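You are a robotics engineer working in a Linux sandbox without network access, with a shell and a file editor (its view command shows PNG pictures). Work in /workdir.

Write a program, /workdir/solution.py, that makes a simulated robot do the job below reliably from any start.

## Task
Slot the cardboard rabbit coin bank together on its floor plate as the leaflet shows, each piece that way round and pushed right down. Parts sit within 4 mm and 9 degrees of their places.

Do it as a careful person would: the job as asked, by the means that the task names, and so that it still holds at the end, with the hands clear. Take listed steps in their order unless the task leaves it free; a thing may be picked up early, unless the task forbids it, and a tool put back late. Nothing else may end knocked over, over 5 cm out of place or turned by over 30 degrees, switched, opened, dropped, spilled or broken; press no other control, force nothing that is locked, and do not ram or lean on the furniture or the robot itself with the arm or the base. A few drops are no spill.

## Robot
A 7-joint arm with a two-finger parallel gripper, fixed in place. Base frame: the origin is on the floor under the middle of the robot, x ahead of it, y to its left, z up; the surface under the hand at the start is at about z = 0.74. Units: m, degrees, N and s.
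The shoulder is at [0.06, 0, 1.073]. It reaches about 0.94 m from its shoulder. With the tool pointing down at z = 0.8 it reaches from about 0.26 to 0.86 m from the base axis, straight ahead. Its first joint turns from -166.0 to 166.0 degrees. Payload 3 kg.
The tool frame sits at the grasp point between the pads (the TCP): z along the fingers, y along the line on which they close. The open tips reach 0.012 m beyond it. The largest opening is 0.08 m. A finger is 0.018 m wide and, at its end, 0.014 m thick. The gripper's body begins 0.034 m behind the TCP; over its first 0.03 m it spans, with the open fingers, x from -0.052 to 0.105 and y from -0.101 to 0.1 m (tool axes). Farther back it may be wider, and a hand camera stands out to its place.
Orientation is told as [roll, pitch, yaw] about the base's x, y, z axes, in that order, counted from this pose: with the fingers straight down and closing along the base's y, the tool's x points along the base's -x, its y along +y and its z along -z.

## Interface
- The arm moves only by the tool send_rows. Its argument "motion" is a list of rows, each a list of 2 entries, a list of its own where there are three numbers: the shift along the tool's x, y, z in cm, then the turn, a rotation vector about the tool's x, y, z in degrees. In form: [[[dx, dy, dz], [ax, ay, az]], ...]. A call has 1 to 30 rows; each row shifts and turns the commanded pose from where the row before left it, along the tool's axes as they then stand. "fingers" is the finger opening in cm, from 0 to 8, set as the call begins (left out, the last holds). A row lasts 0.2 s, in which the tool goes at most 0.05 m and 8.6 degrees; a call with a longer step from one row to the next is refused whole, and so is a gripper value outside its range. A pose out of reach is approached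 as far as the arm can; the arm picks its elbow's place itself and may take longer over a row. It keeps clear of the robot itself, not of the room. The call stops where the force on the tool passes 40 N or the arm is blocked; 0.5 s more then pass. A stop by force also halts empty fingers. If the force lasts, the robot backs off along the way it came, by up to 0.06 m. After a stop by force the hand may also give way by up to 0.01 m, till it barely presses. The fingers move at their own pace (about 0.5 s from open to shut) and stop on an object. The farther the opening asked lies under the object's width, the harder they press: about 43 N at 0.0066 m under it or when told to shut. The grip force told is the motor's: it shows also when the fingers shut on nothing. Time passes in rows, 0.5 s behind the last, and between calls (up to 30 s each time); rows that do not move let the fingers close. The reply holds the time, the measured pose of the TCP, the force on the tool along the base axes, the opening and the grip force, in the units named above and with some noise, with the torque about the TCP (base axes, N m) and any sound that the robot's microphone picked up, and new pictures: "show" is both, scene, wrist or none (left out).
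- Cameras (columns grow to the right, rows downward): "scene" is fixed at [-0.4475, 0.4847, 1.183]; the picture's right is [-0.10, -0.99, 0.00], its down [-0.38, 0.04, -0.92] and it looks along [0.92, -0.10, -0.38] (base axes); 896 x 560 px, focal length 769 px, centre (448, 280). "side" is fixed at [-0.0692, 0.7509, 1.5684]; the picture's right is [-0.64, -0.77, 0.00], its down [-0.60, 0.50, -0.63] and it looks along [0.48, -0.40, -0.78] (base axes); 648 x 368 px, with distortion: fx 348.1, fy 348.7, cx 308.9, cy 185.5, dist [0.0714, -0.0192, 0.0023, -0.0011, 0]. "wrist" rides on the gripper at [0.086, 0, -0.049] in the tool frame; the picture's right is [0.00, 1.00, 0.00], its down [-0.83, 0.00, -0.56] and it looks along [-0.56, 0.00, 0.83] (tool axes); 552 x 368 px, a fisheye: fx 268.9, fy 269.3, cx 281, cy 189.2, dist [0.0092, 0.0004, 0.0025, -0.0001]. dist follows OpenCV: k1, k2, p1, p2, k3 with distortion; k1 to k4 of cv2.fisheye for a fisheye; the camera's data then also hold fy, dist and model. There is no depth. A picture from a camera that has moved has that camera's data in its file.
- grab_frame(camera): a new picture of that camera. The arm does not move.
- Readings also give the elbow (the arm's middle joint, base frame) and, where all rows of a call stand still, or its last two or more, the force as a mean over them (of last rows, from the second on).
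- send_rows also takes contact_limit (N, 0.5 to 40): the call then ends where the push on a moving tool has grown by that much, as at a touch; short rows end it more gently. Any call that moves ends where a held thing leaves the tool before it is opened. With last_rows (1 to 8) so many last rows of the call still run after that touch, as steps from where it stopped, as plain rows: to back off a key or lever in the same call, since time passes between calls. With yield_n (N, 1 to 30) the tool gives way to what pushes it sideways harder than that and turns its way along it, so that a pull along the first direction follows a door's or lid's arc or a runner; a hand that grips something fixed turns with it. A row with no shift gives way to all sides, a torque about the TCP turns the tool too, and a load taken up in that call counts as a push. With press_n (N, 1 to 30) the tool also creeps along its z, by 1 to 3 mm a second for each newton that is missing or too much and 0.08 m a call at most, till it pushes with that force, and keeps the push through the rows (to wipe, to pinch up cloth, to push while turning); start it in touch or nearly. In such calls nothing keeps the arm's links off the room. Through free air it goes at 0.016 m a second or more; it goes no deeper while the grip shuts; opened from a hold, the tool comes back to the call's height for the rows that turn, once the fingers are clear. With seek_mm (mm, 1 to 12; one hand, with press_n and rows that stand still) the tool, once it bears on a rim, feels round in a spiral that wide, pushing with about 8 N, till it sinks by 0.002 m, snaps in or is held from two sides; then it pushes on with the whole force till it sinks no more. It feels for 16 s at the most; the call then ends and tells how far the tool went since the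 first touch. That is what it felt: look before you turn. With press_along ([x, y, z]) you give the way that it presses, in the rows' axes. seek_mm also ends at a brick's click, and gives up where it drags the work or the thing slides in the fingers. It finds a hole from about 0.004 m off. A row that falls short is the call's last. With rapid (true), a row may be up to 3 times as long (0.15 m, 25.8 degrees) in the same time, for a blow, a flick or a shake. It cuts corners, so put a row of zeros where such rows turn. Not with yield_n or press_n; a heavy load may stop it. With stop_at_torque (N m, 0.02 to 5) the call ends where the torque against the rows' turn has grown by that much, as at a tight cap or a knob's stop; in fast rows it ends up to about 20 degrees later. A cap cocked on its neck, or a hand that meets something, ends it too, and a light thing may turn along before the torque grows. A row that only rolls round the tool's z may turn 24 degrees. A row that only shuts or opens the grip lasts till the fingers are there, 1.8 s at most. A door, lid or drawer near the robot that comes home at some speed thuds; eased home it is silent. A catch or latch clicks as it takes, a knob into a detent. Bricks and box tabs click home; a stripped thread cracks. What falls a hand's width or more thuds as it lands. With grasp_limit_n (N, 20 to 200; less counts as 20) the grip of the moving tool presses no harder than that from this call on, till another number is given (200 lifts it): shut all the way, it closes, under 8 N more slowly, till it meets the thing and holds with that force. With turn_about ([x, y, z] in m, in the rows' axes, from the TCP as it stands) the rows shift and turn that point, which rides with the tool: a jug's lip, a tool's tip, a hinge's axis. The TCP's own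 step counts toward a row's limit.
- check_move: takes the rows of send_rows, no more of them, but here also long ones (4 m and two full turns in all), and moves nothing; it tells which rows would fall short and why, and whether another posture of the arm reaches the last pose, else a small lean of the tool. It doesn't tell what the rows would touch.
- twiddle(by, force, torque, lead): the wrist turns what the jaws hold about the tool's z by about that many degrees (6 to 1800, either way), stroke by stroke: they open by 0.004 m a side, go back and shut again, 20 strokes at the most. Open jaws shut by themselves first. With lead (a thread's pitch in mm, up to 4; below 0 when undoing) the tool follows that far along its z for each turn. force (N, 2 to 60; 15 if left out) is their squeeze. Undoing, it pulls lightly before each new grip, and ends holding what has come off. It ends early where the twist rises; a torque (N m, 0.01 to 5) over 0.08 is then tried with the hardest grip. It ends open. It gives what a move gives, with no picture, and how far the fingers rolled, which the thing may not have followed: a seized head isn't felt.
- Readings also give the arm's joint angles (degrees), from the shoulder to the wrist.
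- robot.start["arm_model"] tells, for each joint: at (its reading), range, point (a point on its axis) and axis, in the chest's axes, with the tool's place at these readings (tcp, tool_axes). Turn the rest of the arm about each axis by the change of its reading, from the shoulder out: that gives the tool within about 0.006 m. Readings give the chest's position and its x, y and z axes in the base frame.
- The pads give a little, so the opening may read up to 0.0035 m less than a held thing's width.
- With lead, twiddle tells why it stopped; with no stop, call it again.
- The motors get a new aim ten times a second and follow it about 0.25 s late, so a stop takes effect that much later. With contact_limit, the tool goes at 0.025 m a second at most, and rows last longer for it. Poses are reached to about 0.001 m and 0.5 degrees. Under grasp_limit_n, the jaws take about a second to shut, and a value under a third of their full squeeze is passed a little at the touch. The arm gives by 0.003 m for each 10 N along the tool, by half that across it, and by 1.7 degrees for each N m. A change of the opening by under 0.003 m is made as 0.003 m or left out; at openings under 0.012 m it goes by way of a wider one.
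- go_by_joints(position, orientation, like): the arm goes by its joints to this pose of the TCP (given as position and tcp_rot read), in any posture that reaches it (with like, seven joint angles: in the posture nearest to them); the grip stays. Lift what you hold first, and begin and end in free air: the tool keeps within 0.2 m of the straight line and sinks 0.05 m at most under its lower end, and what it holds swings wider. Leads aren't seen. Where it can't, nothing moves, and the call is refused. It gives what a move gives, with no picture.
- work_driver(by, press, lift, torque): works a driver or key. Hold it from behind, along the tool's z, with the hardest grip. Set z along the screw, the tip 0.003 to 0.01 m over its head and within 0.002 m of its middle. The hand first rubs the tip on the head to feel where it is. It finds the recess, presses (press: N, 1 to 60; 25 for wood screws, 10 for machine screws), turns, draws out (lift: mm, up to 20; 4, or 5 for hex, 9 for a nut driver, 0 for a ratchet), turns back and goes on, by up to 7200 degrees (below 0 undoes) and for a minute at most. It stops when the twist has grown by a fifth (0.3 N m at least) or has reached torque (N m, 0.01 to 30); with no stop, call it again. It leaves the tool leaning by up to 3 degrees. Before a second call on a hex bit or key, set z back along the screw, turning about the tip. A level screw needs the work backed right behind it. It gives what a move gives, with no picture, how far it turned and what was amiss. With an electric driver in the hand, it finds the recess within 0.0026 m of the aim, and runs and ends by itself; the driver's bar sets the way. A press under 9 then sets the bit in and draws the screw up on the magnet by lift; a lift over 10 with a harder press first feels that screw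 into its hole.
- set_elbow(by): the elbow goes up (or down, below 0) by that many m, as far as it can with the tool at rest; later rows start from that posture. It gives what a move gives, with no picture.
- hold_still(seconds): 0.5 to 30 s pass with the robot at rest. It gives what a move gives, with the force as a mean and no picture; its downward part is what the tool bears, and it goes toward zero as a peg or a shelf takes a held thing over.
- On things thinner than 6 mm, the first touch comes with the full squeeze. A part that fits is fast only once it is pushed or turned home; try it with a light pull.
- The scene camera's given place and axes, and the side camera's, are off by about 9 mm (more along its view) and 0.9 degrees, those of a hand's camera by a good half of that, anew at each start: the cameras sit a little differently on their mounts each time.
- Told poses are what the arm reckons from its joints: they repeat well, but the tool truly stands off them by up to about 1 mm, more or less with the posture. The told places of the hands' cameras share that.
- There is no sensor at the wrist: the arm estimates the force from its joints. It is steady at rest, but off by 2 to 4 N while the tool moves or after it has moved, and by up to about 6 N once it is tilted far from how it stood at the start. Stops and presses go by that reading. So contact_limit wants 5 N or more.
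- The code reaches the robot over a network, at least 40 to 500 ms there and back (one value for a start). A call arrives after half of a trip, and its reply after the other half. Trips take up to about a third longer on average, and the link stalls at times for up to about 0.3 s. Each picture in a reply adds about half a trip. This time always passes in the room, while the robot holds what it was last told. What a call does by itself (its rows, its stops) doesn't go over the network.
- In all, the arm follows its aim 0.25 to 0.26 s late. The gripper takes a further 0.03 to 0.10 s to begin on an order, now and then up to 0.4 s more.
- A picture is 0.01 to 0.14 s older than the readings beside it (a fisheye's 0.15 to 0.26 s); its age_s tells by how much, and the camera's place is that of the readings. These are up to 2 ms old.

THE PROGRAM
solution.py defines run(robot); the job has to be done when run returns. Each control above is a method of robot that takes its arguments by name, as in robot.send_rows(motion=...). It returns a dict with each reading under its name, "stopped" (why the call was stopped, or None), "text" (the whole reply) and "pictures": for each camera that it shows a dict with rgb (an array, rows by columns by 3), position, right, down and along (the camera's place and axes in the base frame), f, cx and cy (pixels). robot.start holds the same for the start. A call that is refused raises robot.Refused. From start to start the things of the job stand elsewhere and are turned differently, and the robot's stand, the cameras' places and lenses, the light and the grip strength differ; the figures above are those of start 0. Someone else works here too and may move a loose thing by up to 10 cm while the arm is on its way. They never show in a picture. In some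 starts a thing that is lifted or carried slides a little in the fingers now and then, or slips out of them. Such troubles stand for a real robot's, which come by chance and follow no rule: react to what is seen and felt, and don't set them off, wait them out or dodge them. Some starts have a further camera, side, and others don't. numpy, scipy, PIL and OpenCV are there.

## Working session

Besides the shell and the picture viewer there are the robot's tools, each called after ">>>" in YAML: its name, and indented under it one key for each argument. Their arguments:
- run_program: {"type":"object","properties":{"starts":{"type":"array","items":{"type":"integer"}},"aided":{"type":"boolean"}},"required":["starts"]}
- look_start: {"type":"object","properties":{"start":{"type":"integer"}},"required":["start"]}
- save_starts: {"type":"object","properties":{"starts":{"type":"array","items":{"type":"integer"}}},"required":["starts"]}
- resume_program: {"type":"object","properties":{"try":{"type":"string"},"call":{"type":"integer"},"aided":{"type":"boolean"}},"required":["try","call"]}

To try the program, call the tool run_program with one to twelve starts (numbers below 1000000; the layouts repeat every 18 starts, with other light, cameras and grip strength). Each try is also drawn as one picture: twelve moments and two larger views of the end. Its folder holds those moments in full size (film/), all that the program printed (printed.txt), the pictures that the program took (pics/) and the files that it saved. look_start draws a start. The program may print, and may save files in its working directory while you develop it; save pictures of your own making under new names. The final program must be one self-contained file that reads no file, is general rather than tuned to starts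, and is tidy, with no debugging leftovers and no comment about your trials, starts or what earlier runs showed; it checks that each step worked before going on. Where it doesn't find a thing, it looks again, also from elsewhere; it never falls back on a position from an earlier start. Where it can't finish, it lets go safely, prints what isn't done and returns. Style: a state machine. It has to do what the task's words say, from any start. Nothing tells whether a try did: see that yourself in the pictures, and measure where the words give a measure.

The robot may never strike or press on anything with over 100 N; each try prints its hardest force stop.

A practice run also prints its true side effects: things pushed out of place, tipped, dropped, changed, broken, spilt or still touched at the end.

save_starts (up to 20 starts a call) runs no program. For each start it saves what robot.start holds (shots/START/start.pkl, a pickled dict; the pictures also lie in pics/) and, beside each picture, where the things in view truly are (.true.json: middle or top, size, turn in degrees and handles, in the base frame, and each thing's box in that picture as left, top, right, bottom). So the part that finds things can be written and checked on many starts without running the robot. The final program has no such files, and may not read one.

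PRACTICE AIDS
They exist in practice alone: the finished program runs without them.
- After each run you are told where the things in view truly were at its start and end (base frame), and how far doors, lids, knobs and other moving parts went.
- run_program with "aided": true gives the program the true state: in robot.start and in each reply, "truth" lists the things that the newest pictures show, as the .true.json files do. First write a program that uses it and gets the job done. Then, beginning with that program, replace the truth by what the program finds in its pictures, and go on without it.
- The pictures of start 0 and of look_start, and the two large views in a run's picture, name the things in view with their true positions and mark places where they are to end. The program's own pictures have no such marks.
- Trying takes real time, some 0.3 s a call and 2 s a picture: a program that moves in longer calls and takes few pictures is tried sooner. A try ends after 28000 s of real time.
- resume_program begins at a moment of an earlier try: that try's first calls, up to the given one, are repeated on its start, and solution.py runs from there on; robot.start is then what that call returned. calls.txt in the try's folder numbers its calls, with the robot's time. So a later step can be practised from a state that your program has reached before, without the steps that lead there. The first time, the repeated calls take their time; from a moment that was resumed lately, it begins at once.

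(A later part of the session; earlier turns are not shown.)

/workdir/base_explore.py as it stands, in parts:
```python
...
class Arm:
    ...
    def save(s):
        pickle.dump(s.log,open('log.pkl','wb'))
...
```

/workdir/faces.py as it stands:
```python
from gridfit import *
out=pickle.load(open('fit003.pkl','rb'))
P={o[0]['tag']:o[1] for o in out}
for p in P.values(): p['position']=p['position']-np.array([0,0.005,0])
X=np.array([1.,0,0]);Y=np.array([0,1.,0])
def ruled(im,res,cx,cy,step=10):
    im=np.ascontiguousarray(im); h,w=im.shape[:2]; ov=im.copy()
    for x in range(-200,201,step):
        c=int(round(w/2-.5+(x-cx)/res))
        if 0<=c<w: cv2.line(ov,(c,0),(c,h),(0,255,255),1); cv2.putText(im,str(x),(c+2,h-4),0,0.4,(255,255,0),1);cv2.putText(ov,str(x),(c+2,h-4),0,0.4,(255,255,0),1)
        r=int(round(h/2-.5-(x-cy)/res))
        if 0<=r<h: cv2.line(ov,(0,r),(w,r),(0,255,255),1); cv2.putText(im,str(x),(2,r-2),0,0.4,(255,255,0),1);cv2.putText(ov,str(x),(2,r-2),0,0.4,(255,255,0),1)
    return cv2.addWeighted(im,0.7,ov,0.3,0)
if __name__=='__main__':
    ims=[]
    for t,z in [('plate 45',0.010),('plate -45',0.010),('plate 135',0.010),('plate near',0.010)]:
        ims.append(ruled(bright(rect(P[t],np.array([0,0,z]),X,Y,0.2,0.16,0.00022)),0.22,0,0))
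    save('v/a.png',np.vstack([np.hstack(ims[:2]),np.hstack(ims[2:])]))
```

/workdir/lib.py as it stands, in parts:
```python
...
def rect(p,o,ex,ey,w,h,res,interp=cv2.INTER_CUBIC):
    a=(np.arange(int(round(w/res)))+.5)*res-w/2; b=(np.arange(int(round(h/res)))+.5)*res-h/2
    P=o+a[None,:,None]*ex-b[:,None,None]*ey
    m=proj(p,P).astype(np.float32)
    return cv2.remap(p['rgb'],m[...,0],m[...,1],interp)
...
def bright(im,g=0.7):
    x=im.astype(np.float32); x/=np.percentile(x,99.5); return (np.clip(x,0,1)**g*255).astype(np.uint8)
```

View /workdir/v/a.png

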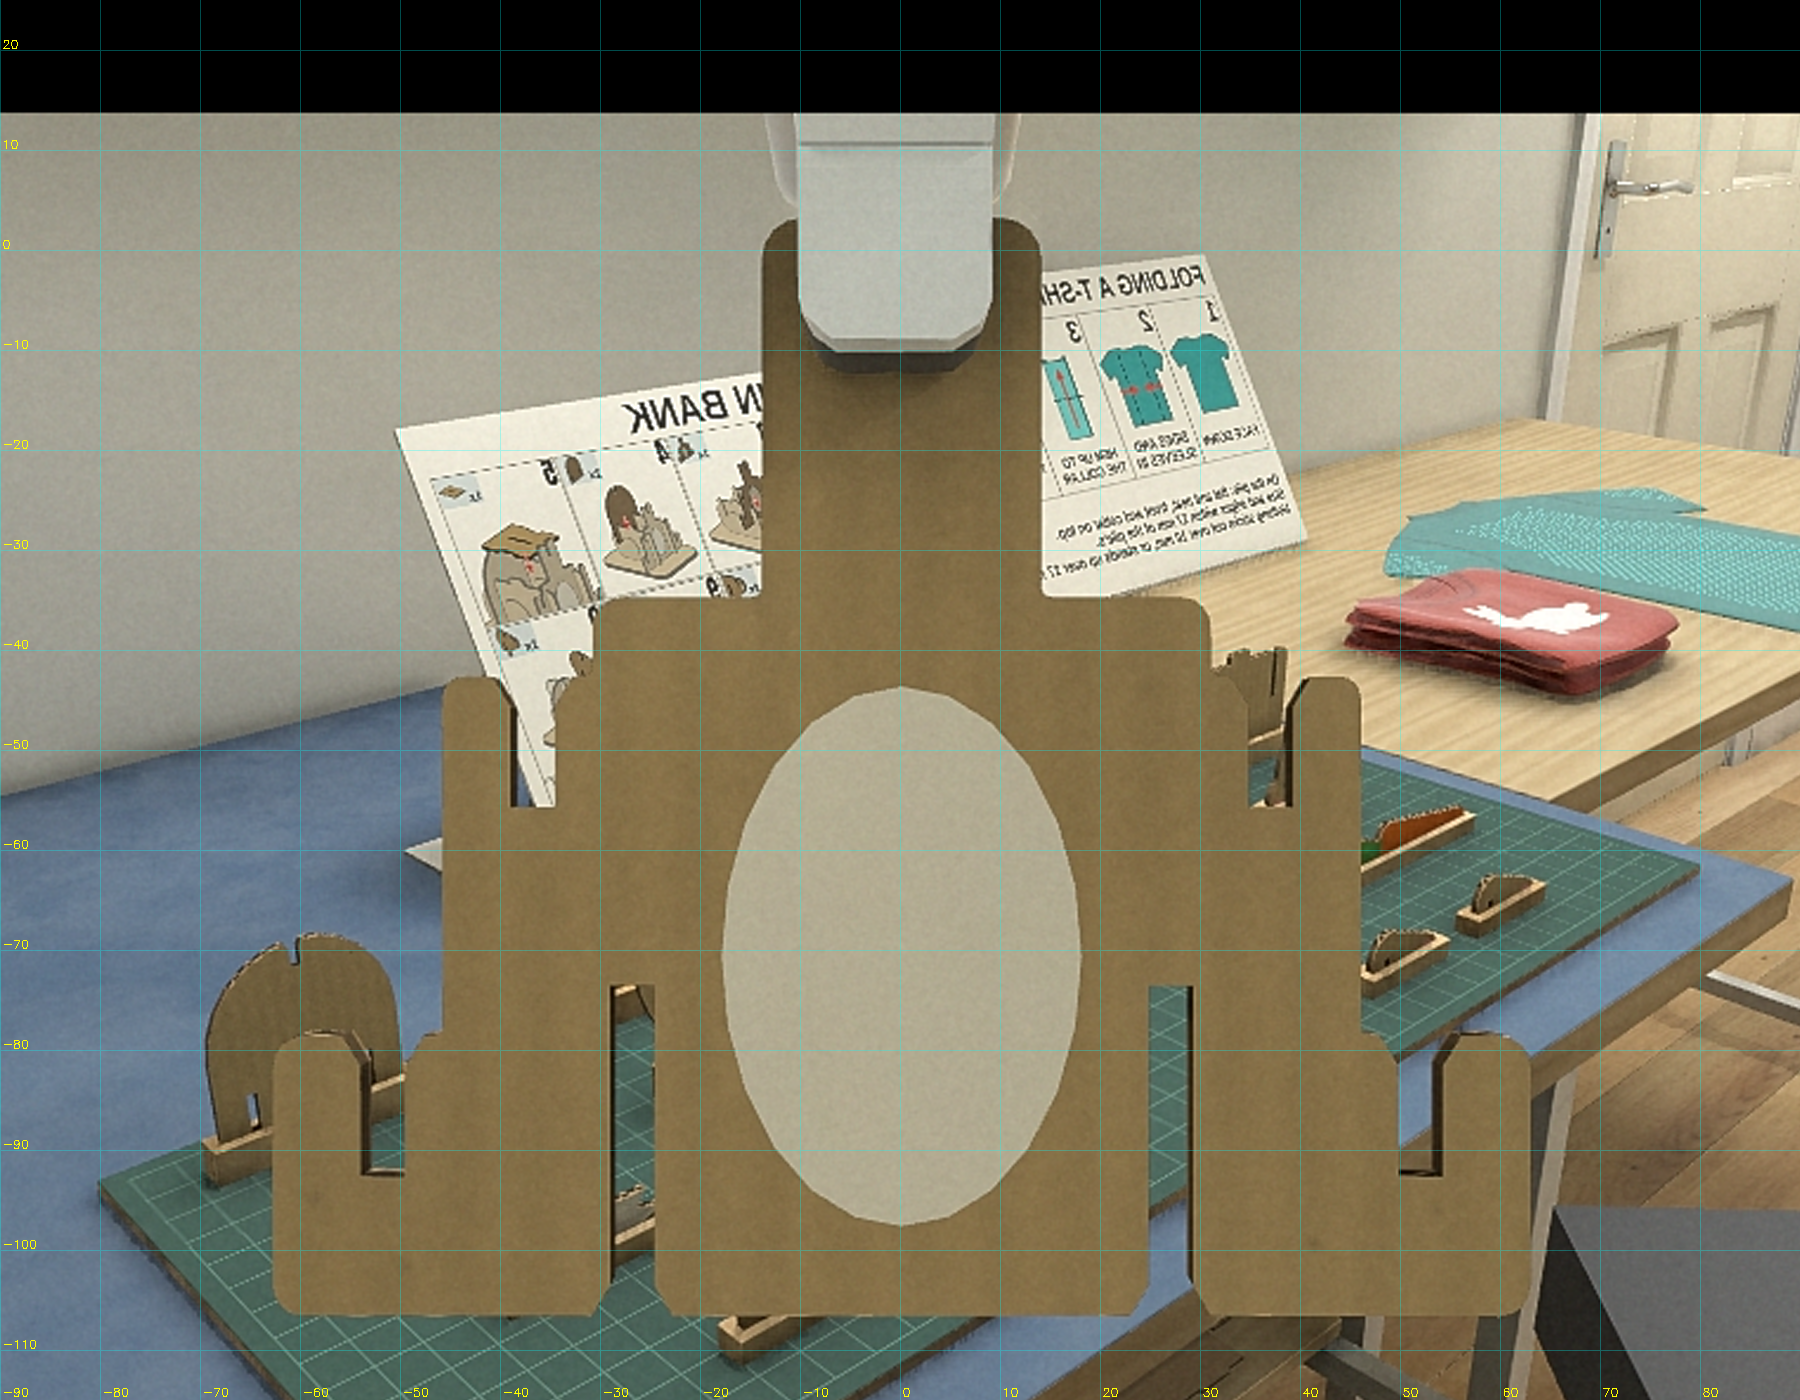

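```bash
cd /workdir; cat > show2.py <<'EOF'
from faces import *
F=pickle.load(open('faces_scene.pkl','rb'))
def crop(n,x0,x1,z0,z1):
    im=F[n]; c=lambda x:int(round(900+x*10)); r=lambda z:int(round(250-z*10))
    return ruled(im[r(z1):r(z0),c(x0):c(x1)],0.1,(x0+x1)/2,(z0+z1)/2,5)
save('v/a.png',np.hstack([crop('flank',-56,68,-80,10),crop('ear',-40,16,-80,10)]))
save('v/b.png',np.hstack([crop('muzzle',-64,28,-80,10),crop('face',-44,44,-80,10)]))
save('v/c.png',np.vstack([np.hstack([crop('tail',-26,36,-46,6),crop('paw',-38,24,-46,6),crop('foot',-44,20,-46,6)]),np.hstack([crop('carrot',-80,48,-32,6),crop('rump',-14,46,-96,-58)])]))
EOF
python3 show2.py
```

```text
(no output)
```

View /workdir/v/a.png

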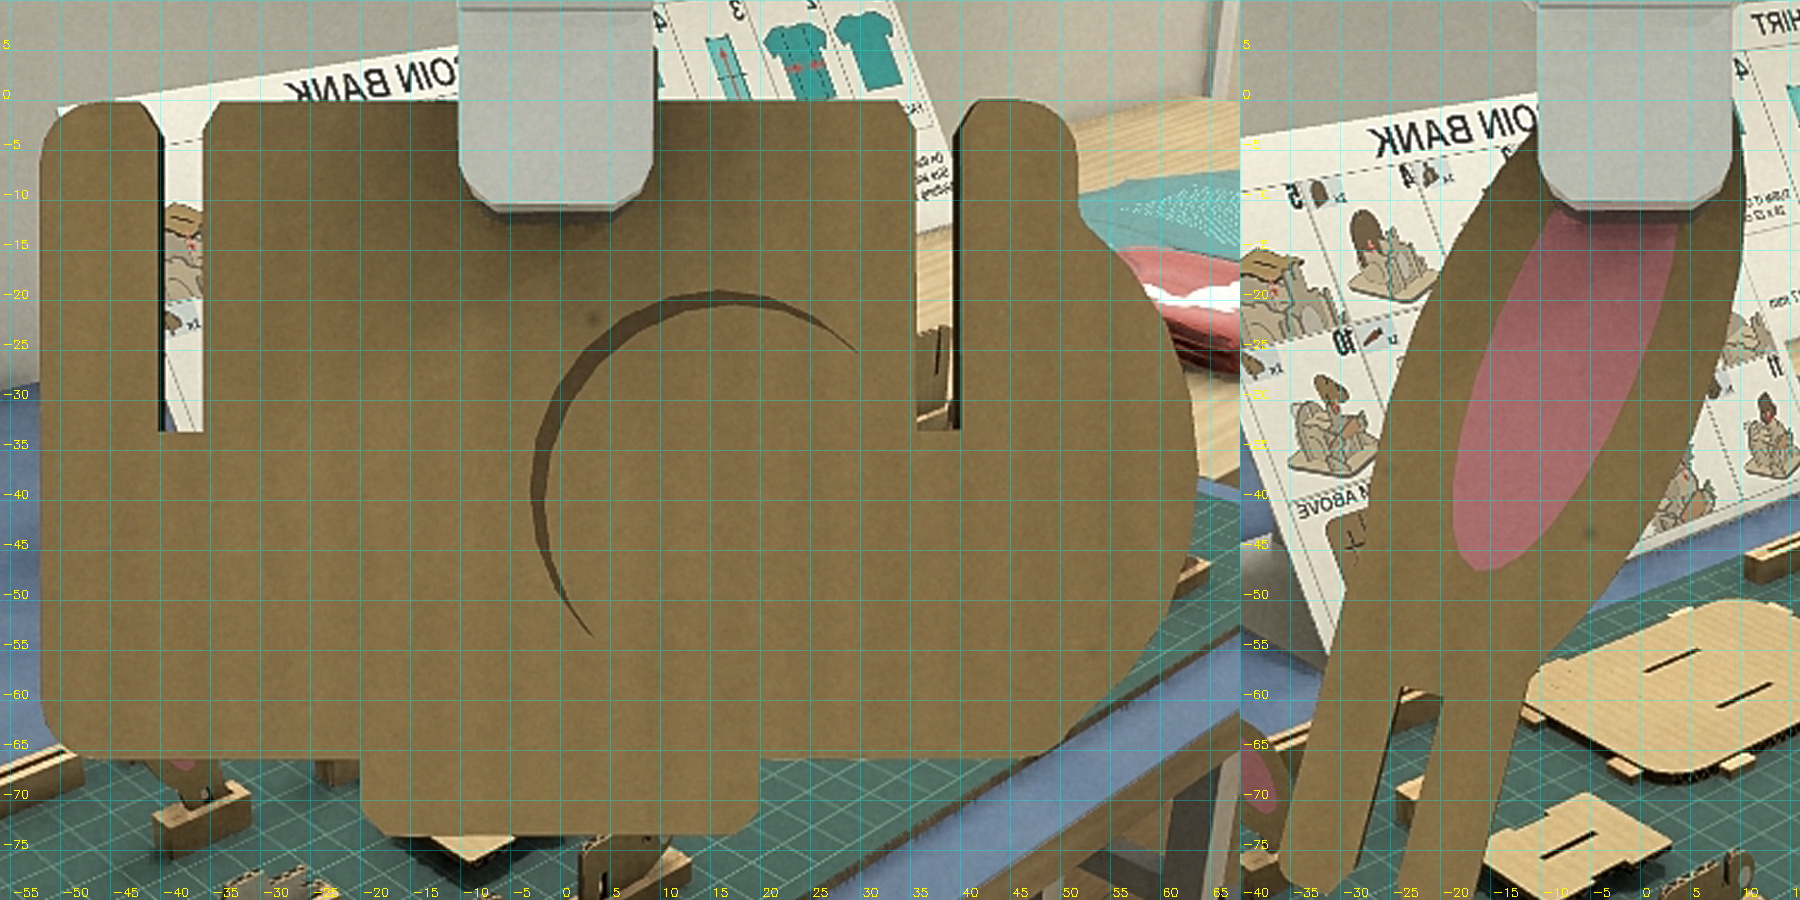

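View /workdir/v/b.png

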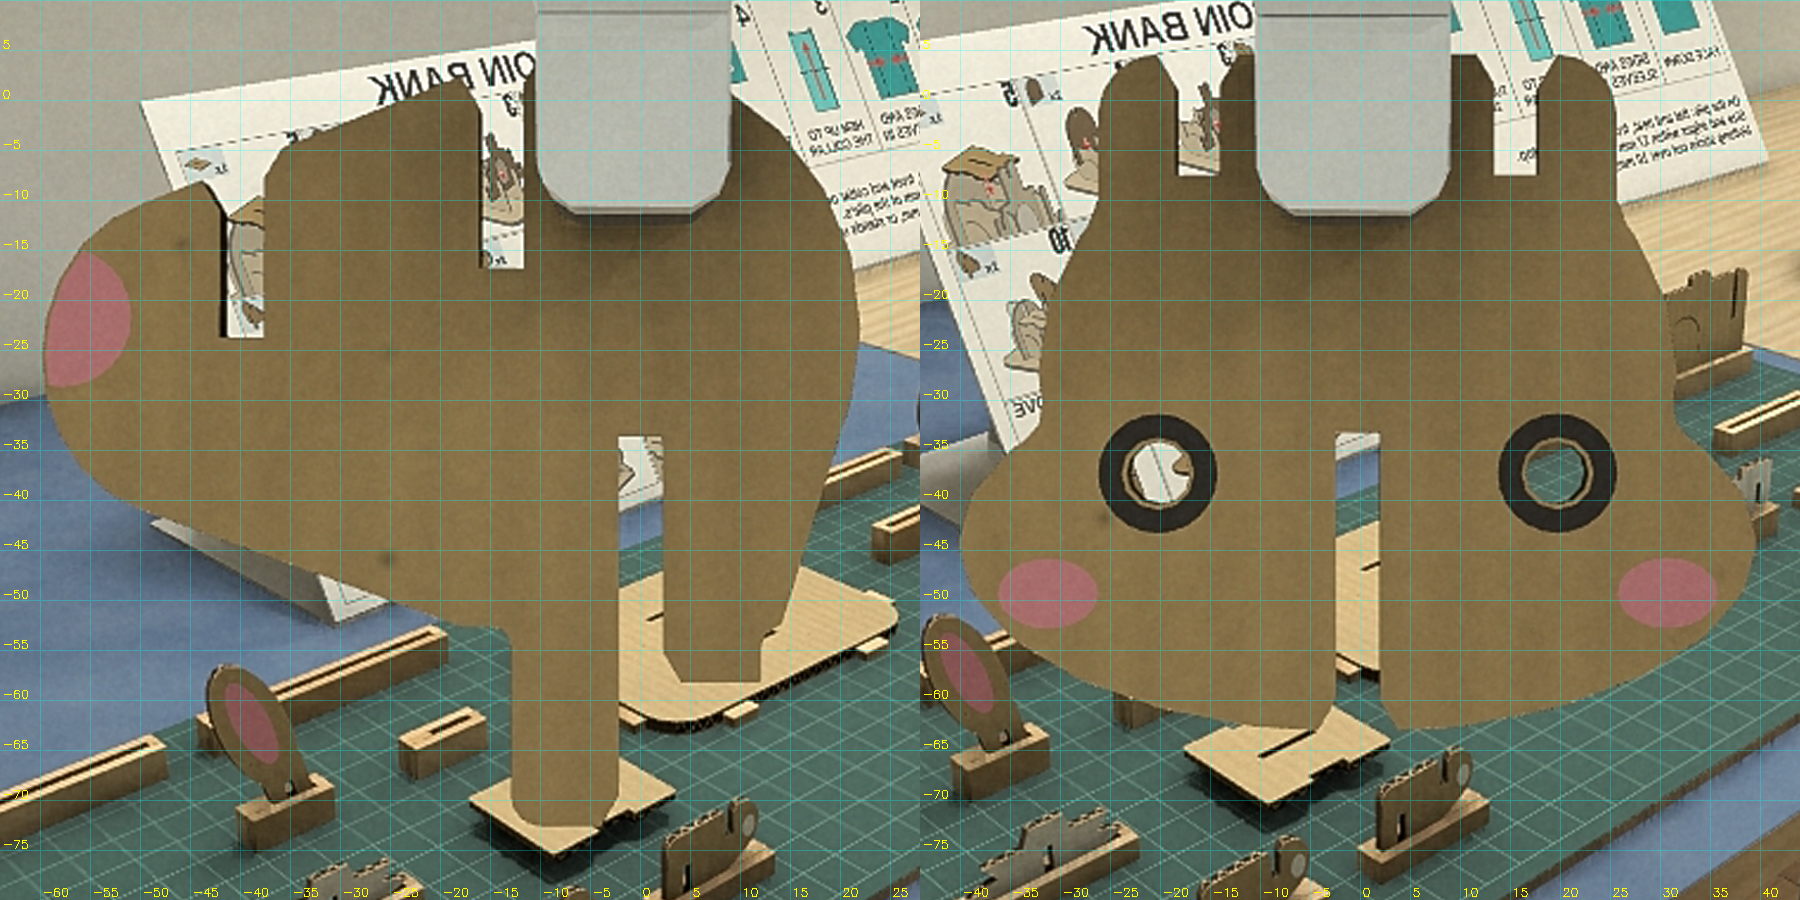

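View /workdir/v/c.png

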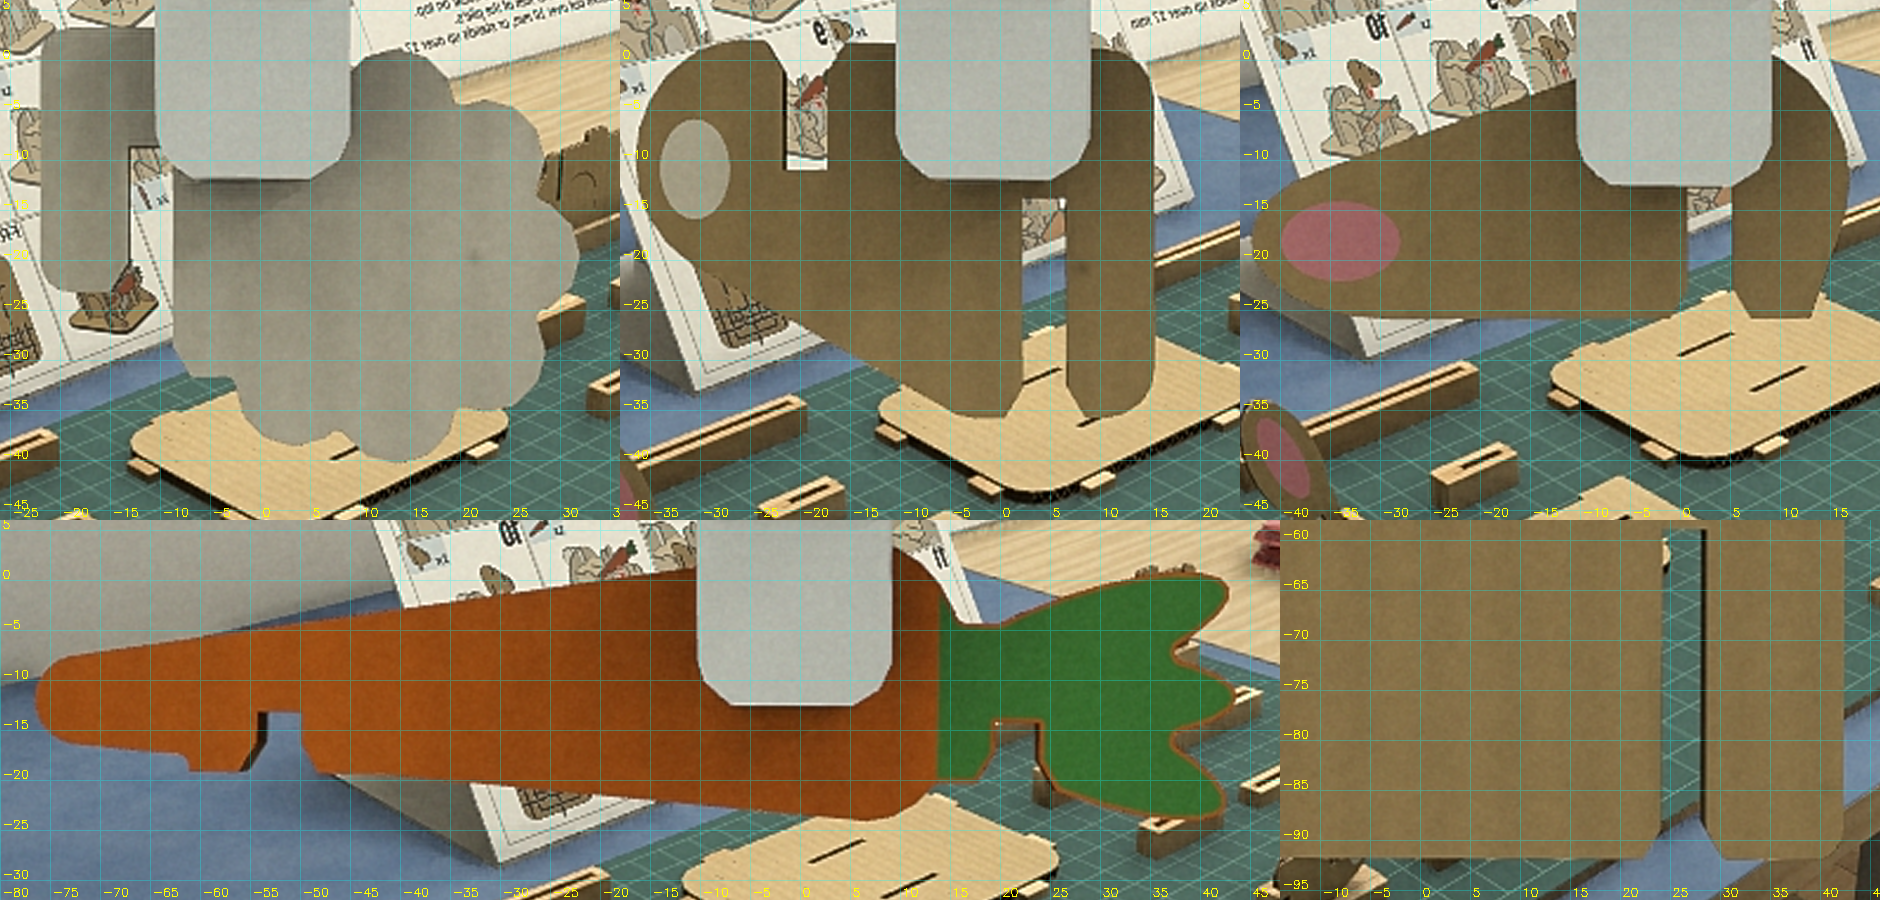

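```bash
cd /workdir; cat > show3.py <<'EOF'
from faces import *
F=pickle.load(open('faces_scene.pkl','rb'))
L={l['tag']:l for l in pickle.load(open('runs/004_start3/log.pkl','rb'))}
p=pickle.load(open('scene3.pkl','rb')); o=-0.001*U+0.578*V+0.7467*Z; M=np.array([U,V,Z])
def face(tag,x,z,ang,w,h,cx,cz,res=0.125):
    q=dict(p); q['rgb']=L[tag]['rgb']; t,R=L[tag]['tcp']; t=M@(t-o); R=M@R
    a=np.radians(ang); ex=R[:,0]*np.cos(a)+R[:,2]*np.sin(a); ez=R[:,0]*np.sin(a)-R[:,2]*np.cos(a)
    c=t-0.002*R[:,1]+(x*R[:,0]-z*R[:,2]+cx*ex+cz*ez)/1000
    return ruled(rect(q,c,ex,ez,w/1000,h/1000,res/1000),res,cx,cz,5)
a=face('ear',-23.85,-59.25,14.5,45,100,4,25)
b=face('rump',-1.2,-91.7,0,50,100,22,52)
c=face('whisker',-17.5,-7,-8,70,50,10,-4)
d=ruled(bright(rect(P['back'],np.array([0.165+0.01,-0.08+0.012,0.014]),X,Y,0.07,0.05,0.000125)),0.125,10,12,5)
save('v/a.png',np.hstack([a,b,np.vstack([c,d])]))
def hand(tag,ax,off,w,h,cx,cz,res):
    q=dict(p); q['rgb']=L[tag]['rgb']; t,R=L[tag]['tcp']; t=M@(t-o); R=M@R
    ex=R[:,ax]; c=t+off*R[:,1-ax]/1000+(cx*ex-cz*R[:,2])/1000
    return ruled(rect(q,c,ex,-R[:,2],w/1000,h/1000,res/1000),res,cx,cz,10)
save('v/b.png',np.hstack([hand('hand y',0,0,200,200,25,80,0.28),hand('hand x',1,0,240,200,0,80,0.28)]))
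EOF
python3 show3.py
```

```text
(no output)
```

View /workdir/v/a.png

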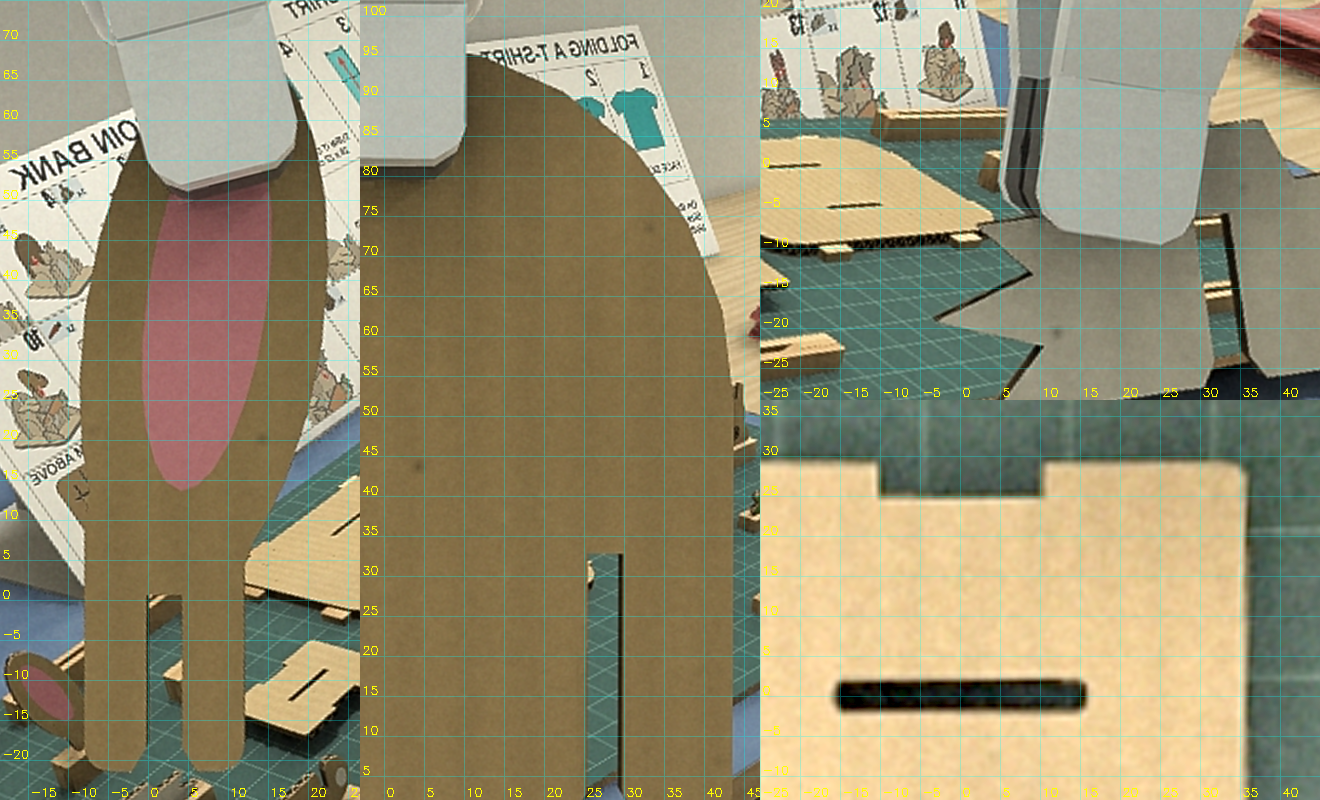

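View /workdir/v/b.png

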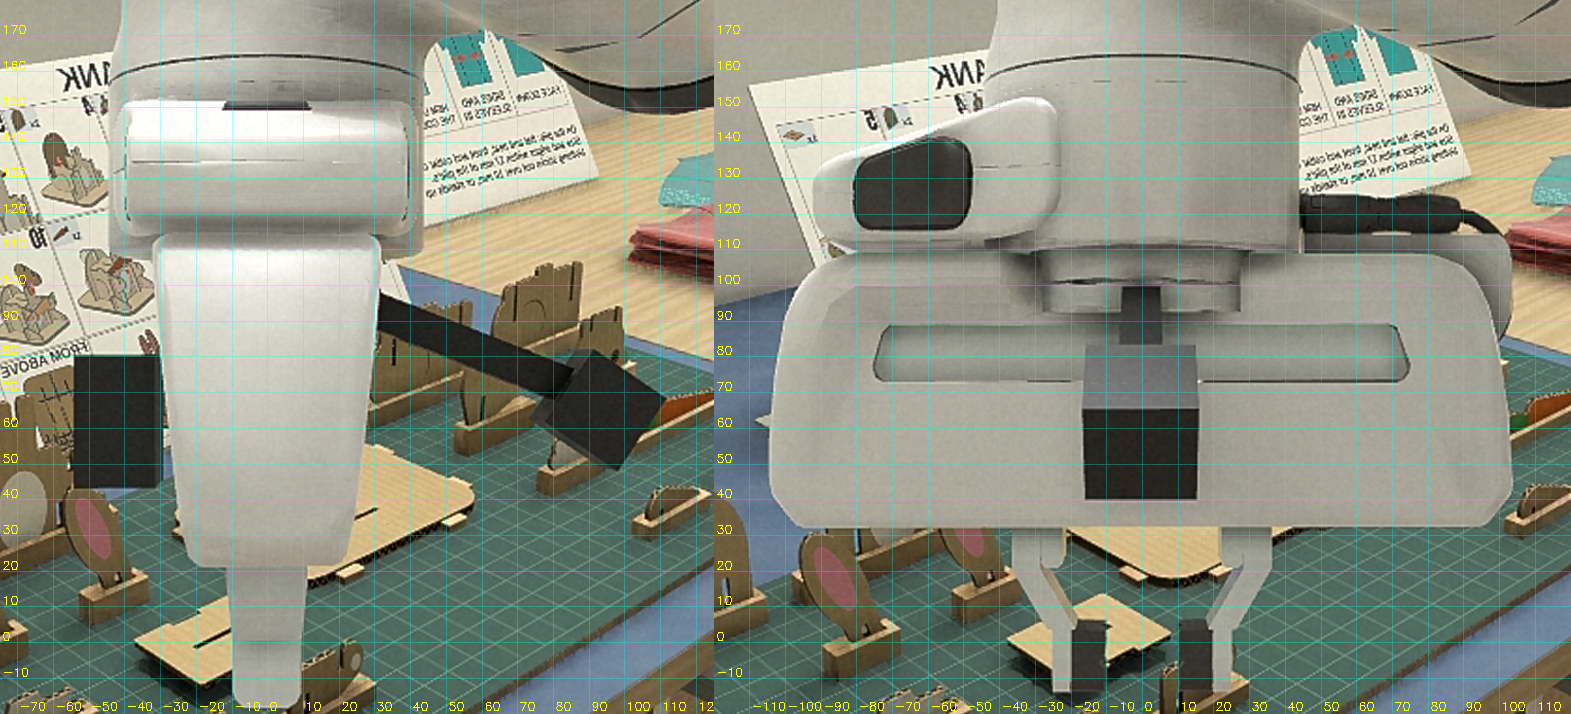

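```bash
cd /workdir && ls && cat lib.py && cat base_explore.py && cat gridfit.py
```

```text
ba.py
base_explore.py
f2.py
faces.py
faces_scene.pkl
fit003.pkl
grid0.py
gridfit.py
lib.py
pics
runs
scene3.pkl
shots
show.py
show2.py
show3.py
solution.py
start0
v
import numpy as np, cv2, json, pickle
from scipy.spatial.transform import Rotation as Rot
np.set_printoptions(precision=4,suppress=True,linewidth=200)
U=np.array([1,-1,0])/2**.5; V=np.array([1,1,0])/2**.5; Z=np.array([0,0,1.])
def ray(p,px):
    px=np.atleast_2d(np.array(px,float))
    x=(px[:,0]-p['cx'])/p['f']; y=(px[:,1]-p['cy'])/p.get('fy',p['f'])
    if p.get('model')=='fisheye':
        td=np.hypot(x,y); t=td.copy(); k=p['dist']
        for _ in range(6): t=td/(1+k[0]*t**2+k[1]*t**4+k[2]*t**6+k[3]*t**8)
        s=np.sin(t)/np.maximum(td,1e-9); d=np.c_[x*s,y*s,np.cos(t)]
    else:
        d=np.c_[x,y,np.ones(len(x))]; d/=np.linalg.norm(d,axis=1)[:,None]
    return d@np.array([p['right'],p['down'],p['along']])
def tri(obs):
    A=np.zeros((3,3));b=np.zeros(3)
    for p,px in obs:
        d=ray(p,px)[0]; M=np.eye(3)-np.outer(d,d); A+=M; b+=M@np.array(p['position'])
    return np.linalg.solve(A,b)
def proj(p,P):
    P=np.asarray(P,float); sh=P.shape[:-1]
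    c=(P.reshape(-1,3)-np.array(p['position']))@np.array([p['right'],p['down'],p['along']]).T
    if p.get('model')=='fisheye':
        r=np.hypot(c[:,0],c[:,1]); t=np.arctan2(r,c[:,2]); k=p['dist']
        s=t*(1+k[0]*t**2+k[1]*t**4+k[2]*t**6+k[3]*t**8)/np.maximum(r,1e-12)
        x=c[:,0]*s;y=c[:,1]*s
    else: x=c[:,0]/c[:,2];y=c[:,1]/c[:,2]
    return np.c_[p['cx']+p['f']*x,p['cy']+p.get('fy',p['f'])*y].reshape(sh+(2,))
def rect(p,o,ex,ey,w,h,res,interp=cv2.INTER_CUBIC):
    a=(np.arange(int(round(w/res)))+.5)*res-w/2; b=(np.arange(int(round(h/res)))+.5)*res-h/2
    P=o+a[None,:,None]*ex-b[:,None,None]*ey
    m=proj(p,P).astype(np.float32)
    return cv2.remap(p['rgb'],m[...,0],m[...,1],interp)
def save(n,im): cv2.imwrite(n,np.ascontiguousarray(im[:,:,::-1]))
def bright(im,g=0.7):
    x=im.astype(np.float32); x/=np.percentile(x,99.5); return (np.clip(x,0,1)**g*255).astype(np.uint8)
import numpy as np, pickle, time
from scipy.spatial.transform import Rotation as Rot
np.set_printoptions(precision=4,suppress=True,linewidth=200)
U=np.array([1,-1,0])/2**.5; V=np.array([1,1,0])/2**.5; Z=np.array([0,0,1.])
R0=np.diag([-1.,1,-1])
CAM=np.array([0.086,0,-0.049]); ALONG=np.array([-0.5619,0,0.8272])
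def ori(yaw,lean=0,side=0):
    return Rot.from_euler('z',yaw,degrees=True).as_matrix()@Rot.from_euler('y',-lean,degrees=True).as_matrix()@Rot.from_euler('x',side,degrees=True).as_matrix()@R0
class Arm:
    def __init__(s,robot):
        s.r=robot; s.last=robot.start; s.log=[]; s.cmd=None
    def pose(s):
        return np.array(s.last['position']),Rot.from_euler('xyz',s.last['tcp_rot'],degrees=True).as_matrix()@R0
    def go(s,p,R,step=0.04,**kw):
        p0,Ra=s.cmd if s.cmd else s.pose()
        rv=Rot.from_matrix(Ra.T@R).as_rotvec()
        n=int(max(1,np.ceil(np.linalg.norm(p-p0)/step),np.ceil(np.degrees(np.linalg.norm(rv))/8)))
        rows=[];Rc=Ra
        for i in range(n):
            rows.append([(Rc.T@(p-p0)/n*100).tolist(),np.degrees(rv/n).tolist()])
            Rc=Rc@Rot.from_rotvec(rv/n).as_matrix()
        while rows:
            s.last=s.r.send_rows(motion=rows[:30],**kw); rows=rows[30:]
        p1,R1=s.pose(); s.cmd=None if s.last['stopped'] else (np.array(p),R)
        print('go',p,'err',(p1-p)*1000,np.degrees(Rot.from_matrix(R1@R.T).as_rotvec()),s.last['stopped'],s.last['wrist_force'],s.last['joint angles'],s.last['time_s'],s.last['gripper_width'],s.last['grasp_force'])
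        return s.last
    def snap(s,tag,cam='wrist'):
        r=s.r.grab_frame(camera=cam)
        d=dict(r['pictures'][cam]); d['tag']=tag; d['tcp']=s.pose(); d['reply']={k:v for k,v in r.items() if k!='pictures'}
        s.log.append(d); return d
    def look(s,target,dist,R,tag):
        c=target-R@ALONG*dist
        s.go(c-R@CAM,R); return s.snap(tag)
    def save(s):
        pickle.dump(s.log,open('log.pkl','wb'))
    def grip(s,cm,n=1,**kw):
        s.last=s.r.send_rows(motion=[[[0,0,0],[0,0,0]]]*n,fingers=cm,**kw)
        print('grip',cm,s.last['gripper_width'],s.last['grasp_force'],s.last['wrist_force'],s.last['wrist_torque'],s.last['position'],s.last['stopped'],s.last['time_s'])
from lib import *
from scipy.optimize import least_squares
def camRT(p):
    R=np.array([p['right'],p['down'],p['along']]).T
    u,s,vt=np.linalg.svd(R); return u@vt,np.array(p['position'],float)
def withpose(p,R,t):
    q=dict(p); q['position']=t; q['right'],q['down'],q['along']=R.T; return q
def samp(img,xy):
    xy=xy.astype(np.float32); sh=xy.shape[:-1]
    xy=xy.reshape(-1,sh[-1],2)
    return cv2.remap(img,xy[...,0],xy[...,1],cv2.INTER_CUBIC,borderValue=0).reshape(sh+img.shape[2:])
def grid_pts():
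    P=[];T=[];ID=[]
    for i in range(-20,21):
        for v in np.arange(-0.19,0.11,0.02):
            for d in (0.005,0.01,0.015): P.append([i*0.02,v+d,0]);T.append([0,1,0]);ID.append(i+20)
    for j in range(16):
        for u in np.arange(-0.4,0.4,0.02):
            for d in (0.005,0.01,0.015): P.append([u+d,-0.19+j*0.02,0]);T.append([1,0,0]);ID.append(41+j)
    return np.array(P),np.array(T,float),np.array(ID)
GP,GT,GID=grid_pts()
def measure(p,rng):
    img=p['rgb'].astype(np.float32)+2
    g=np.log(cv2.GaussianBlur(img.mean(2),(0,0),0.6)); b=cv2.GaussianBlur(img,(0,0),1.2)
    green=((b[...,1]>1.15*b[...,0])&(b[...,1]>1.02*b[...,2])).astype(np.float32)
    N=np.cross(GT,Z)
    a=proj(p,GP); t=proj(p,GP+GT*0.001)-a; m=proj(p,GP+N*0.001)-a
    tl=np.linalg.norm(t,axis=1); t=t/tl[:,None]; n=np.c_[-t[:,1],t[:,0]]; sc=np.abs((m*n).sum(1))
    ok=(a[:,0]>8)&(a[:,0]<544)&(a[:,1]>8)&(a[:,1]<360)&(sc*20>10)&(tl*20>8)
    idx=np.nonzero(ok)[0]; a,t,n,sc,tl=a[idx],t[idx],n[idx],sc[idx],tl[idx]
    s=np.arange(-rng-3,rng+3.01,0.5)
    prof=0;gr=1
    for d in (-2,-1,0,1,2):
        xy=a[:,None]+n[:,None]*s[None,:,None]+(t*tl[:,None]*d)[:,None]
        prof=prof+samp(g,xy)/5; gr=np.minimum(gr,samp(green,xy))
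    r=prof[:,4:-4]-(prof[:,:-8]+prof[:,8:])/2; s2=s[4:-4]
    k=np.clip(r[:,1:-1].argmax(1)+1,1,len(s2)-2); I=np.arange(len(k))
    y0,y1,y2=r[I,k-1],r[I,k],r[I,k+1]
    off=s2[k]+0.25*(y0-y2)/np.minimum(y0-2*y1+y2,-1e-6)
    good=(y1>0.04)&(y1>=y0)&(y1>=y2)&(np.array([gr[i,max(0,k[i]-3):k[i]+12].min() for i in I])>0.5)
    return idx[good],(a+n*off[:,None])[good],n[good]
def upd(p,x):
    R,t=camRT(p); return withpose(p,R@Rot.from_rotvec(x[3:]).as_matrix(),t+R@x[:3])
def fit(p,rngs=(8,5,3,2,2)):
    for rng in rngs:
        idx,q,n=measure(p,rng)
        f=lambda x:((proj(upd(p,x),GP[idx])-q)*n).sum(1)
        r=least_squares(f,np.zeros(6),loss='cauchy',f_scale=rng/6,x_scale=[1e-3]*3+[4e-3]*3)
        p=upd(p,r.x)
    return p,(idx,q,n),r.fun
def tomat(p,o):
    M=np.array([U,V,Z]); R,t=camRT(p); return withpose(p,M@R,M@(t-o))
if __name__=='__main__':
    L=pickle.load(open('runs/003_start0/log.pkl','rb'))
    o=0.004*U+0.5835*V+0.745*Z
    out=[]
    for l in L:
        p0=tomat(l,o); R0,t0=camRT(p0)
        p1=upd(p0,np.array([0,-0.005,0,0,0,0]))
        p,ob,res=fit(p1); R,t=camRT(p)
        print(l['tag'],len(res),np.round(1.48*np.median(abs(res)),3),'d cam',R0.T@(t-t0)*1000,np.degrees(Rot.from_matrix(R0.T@R).as_rotvec()))
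        out.append((p0,p,ob))
    pickle.dump(out,open('fit003.pkl','wb'))
```

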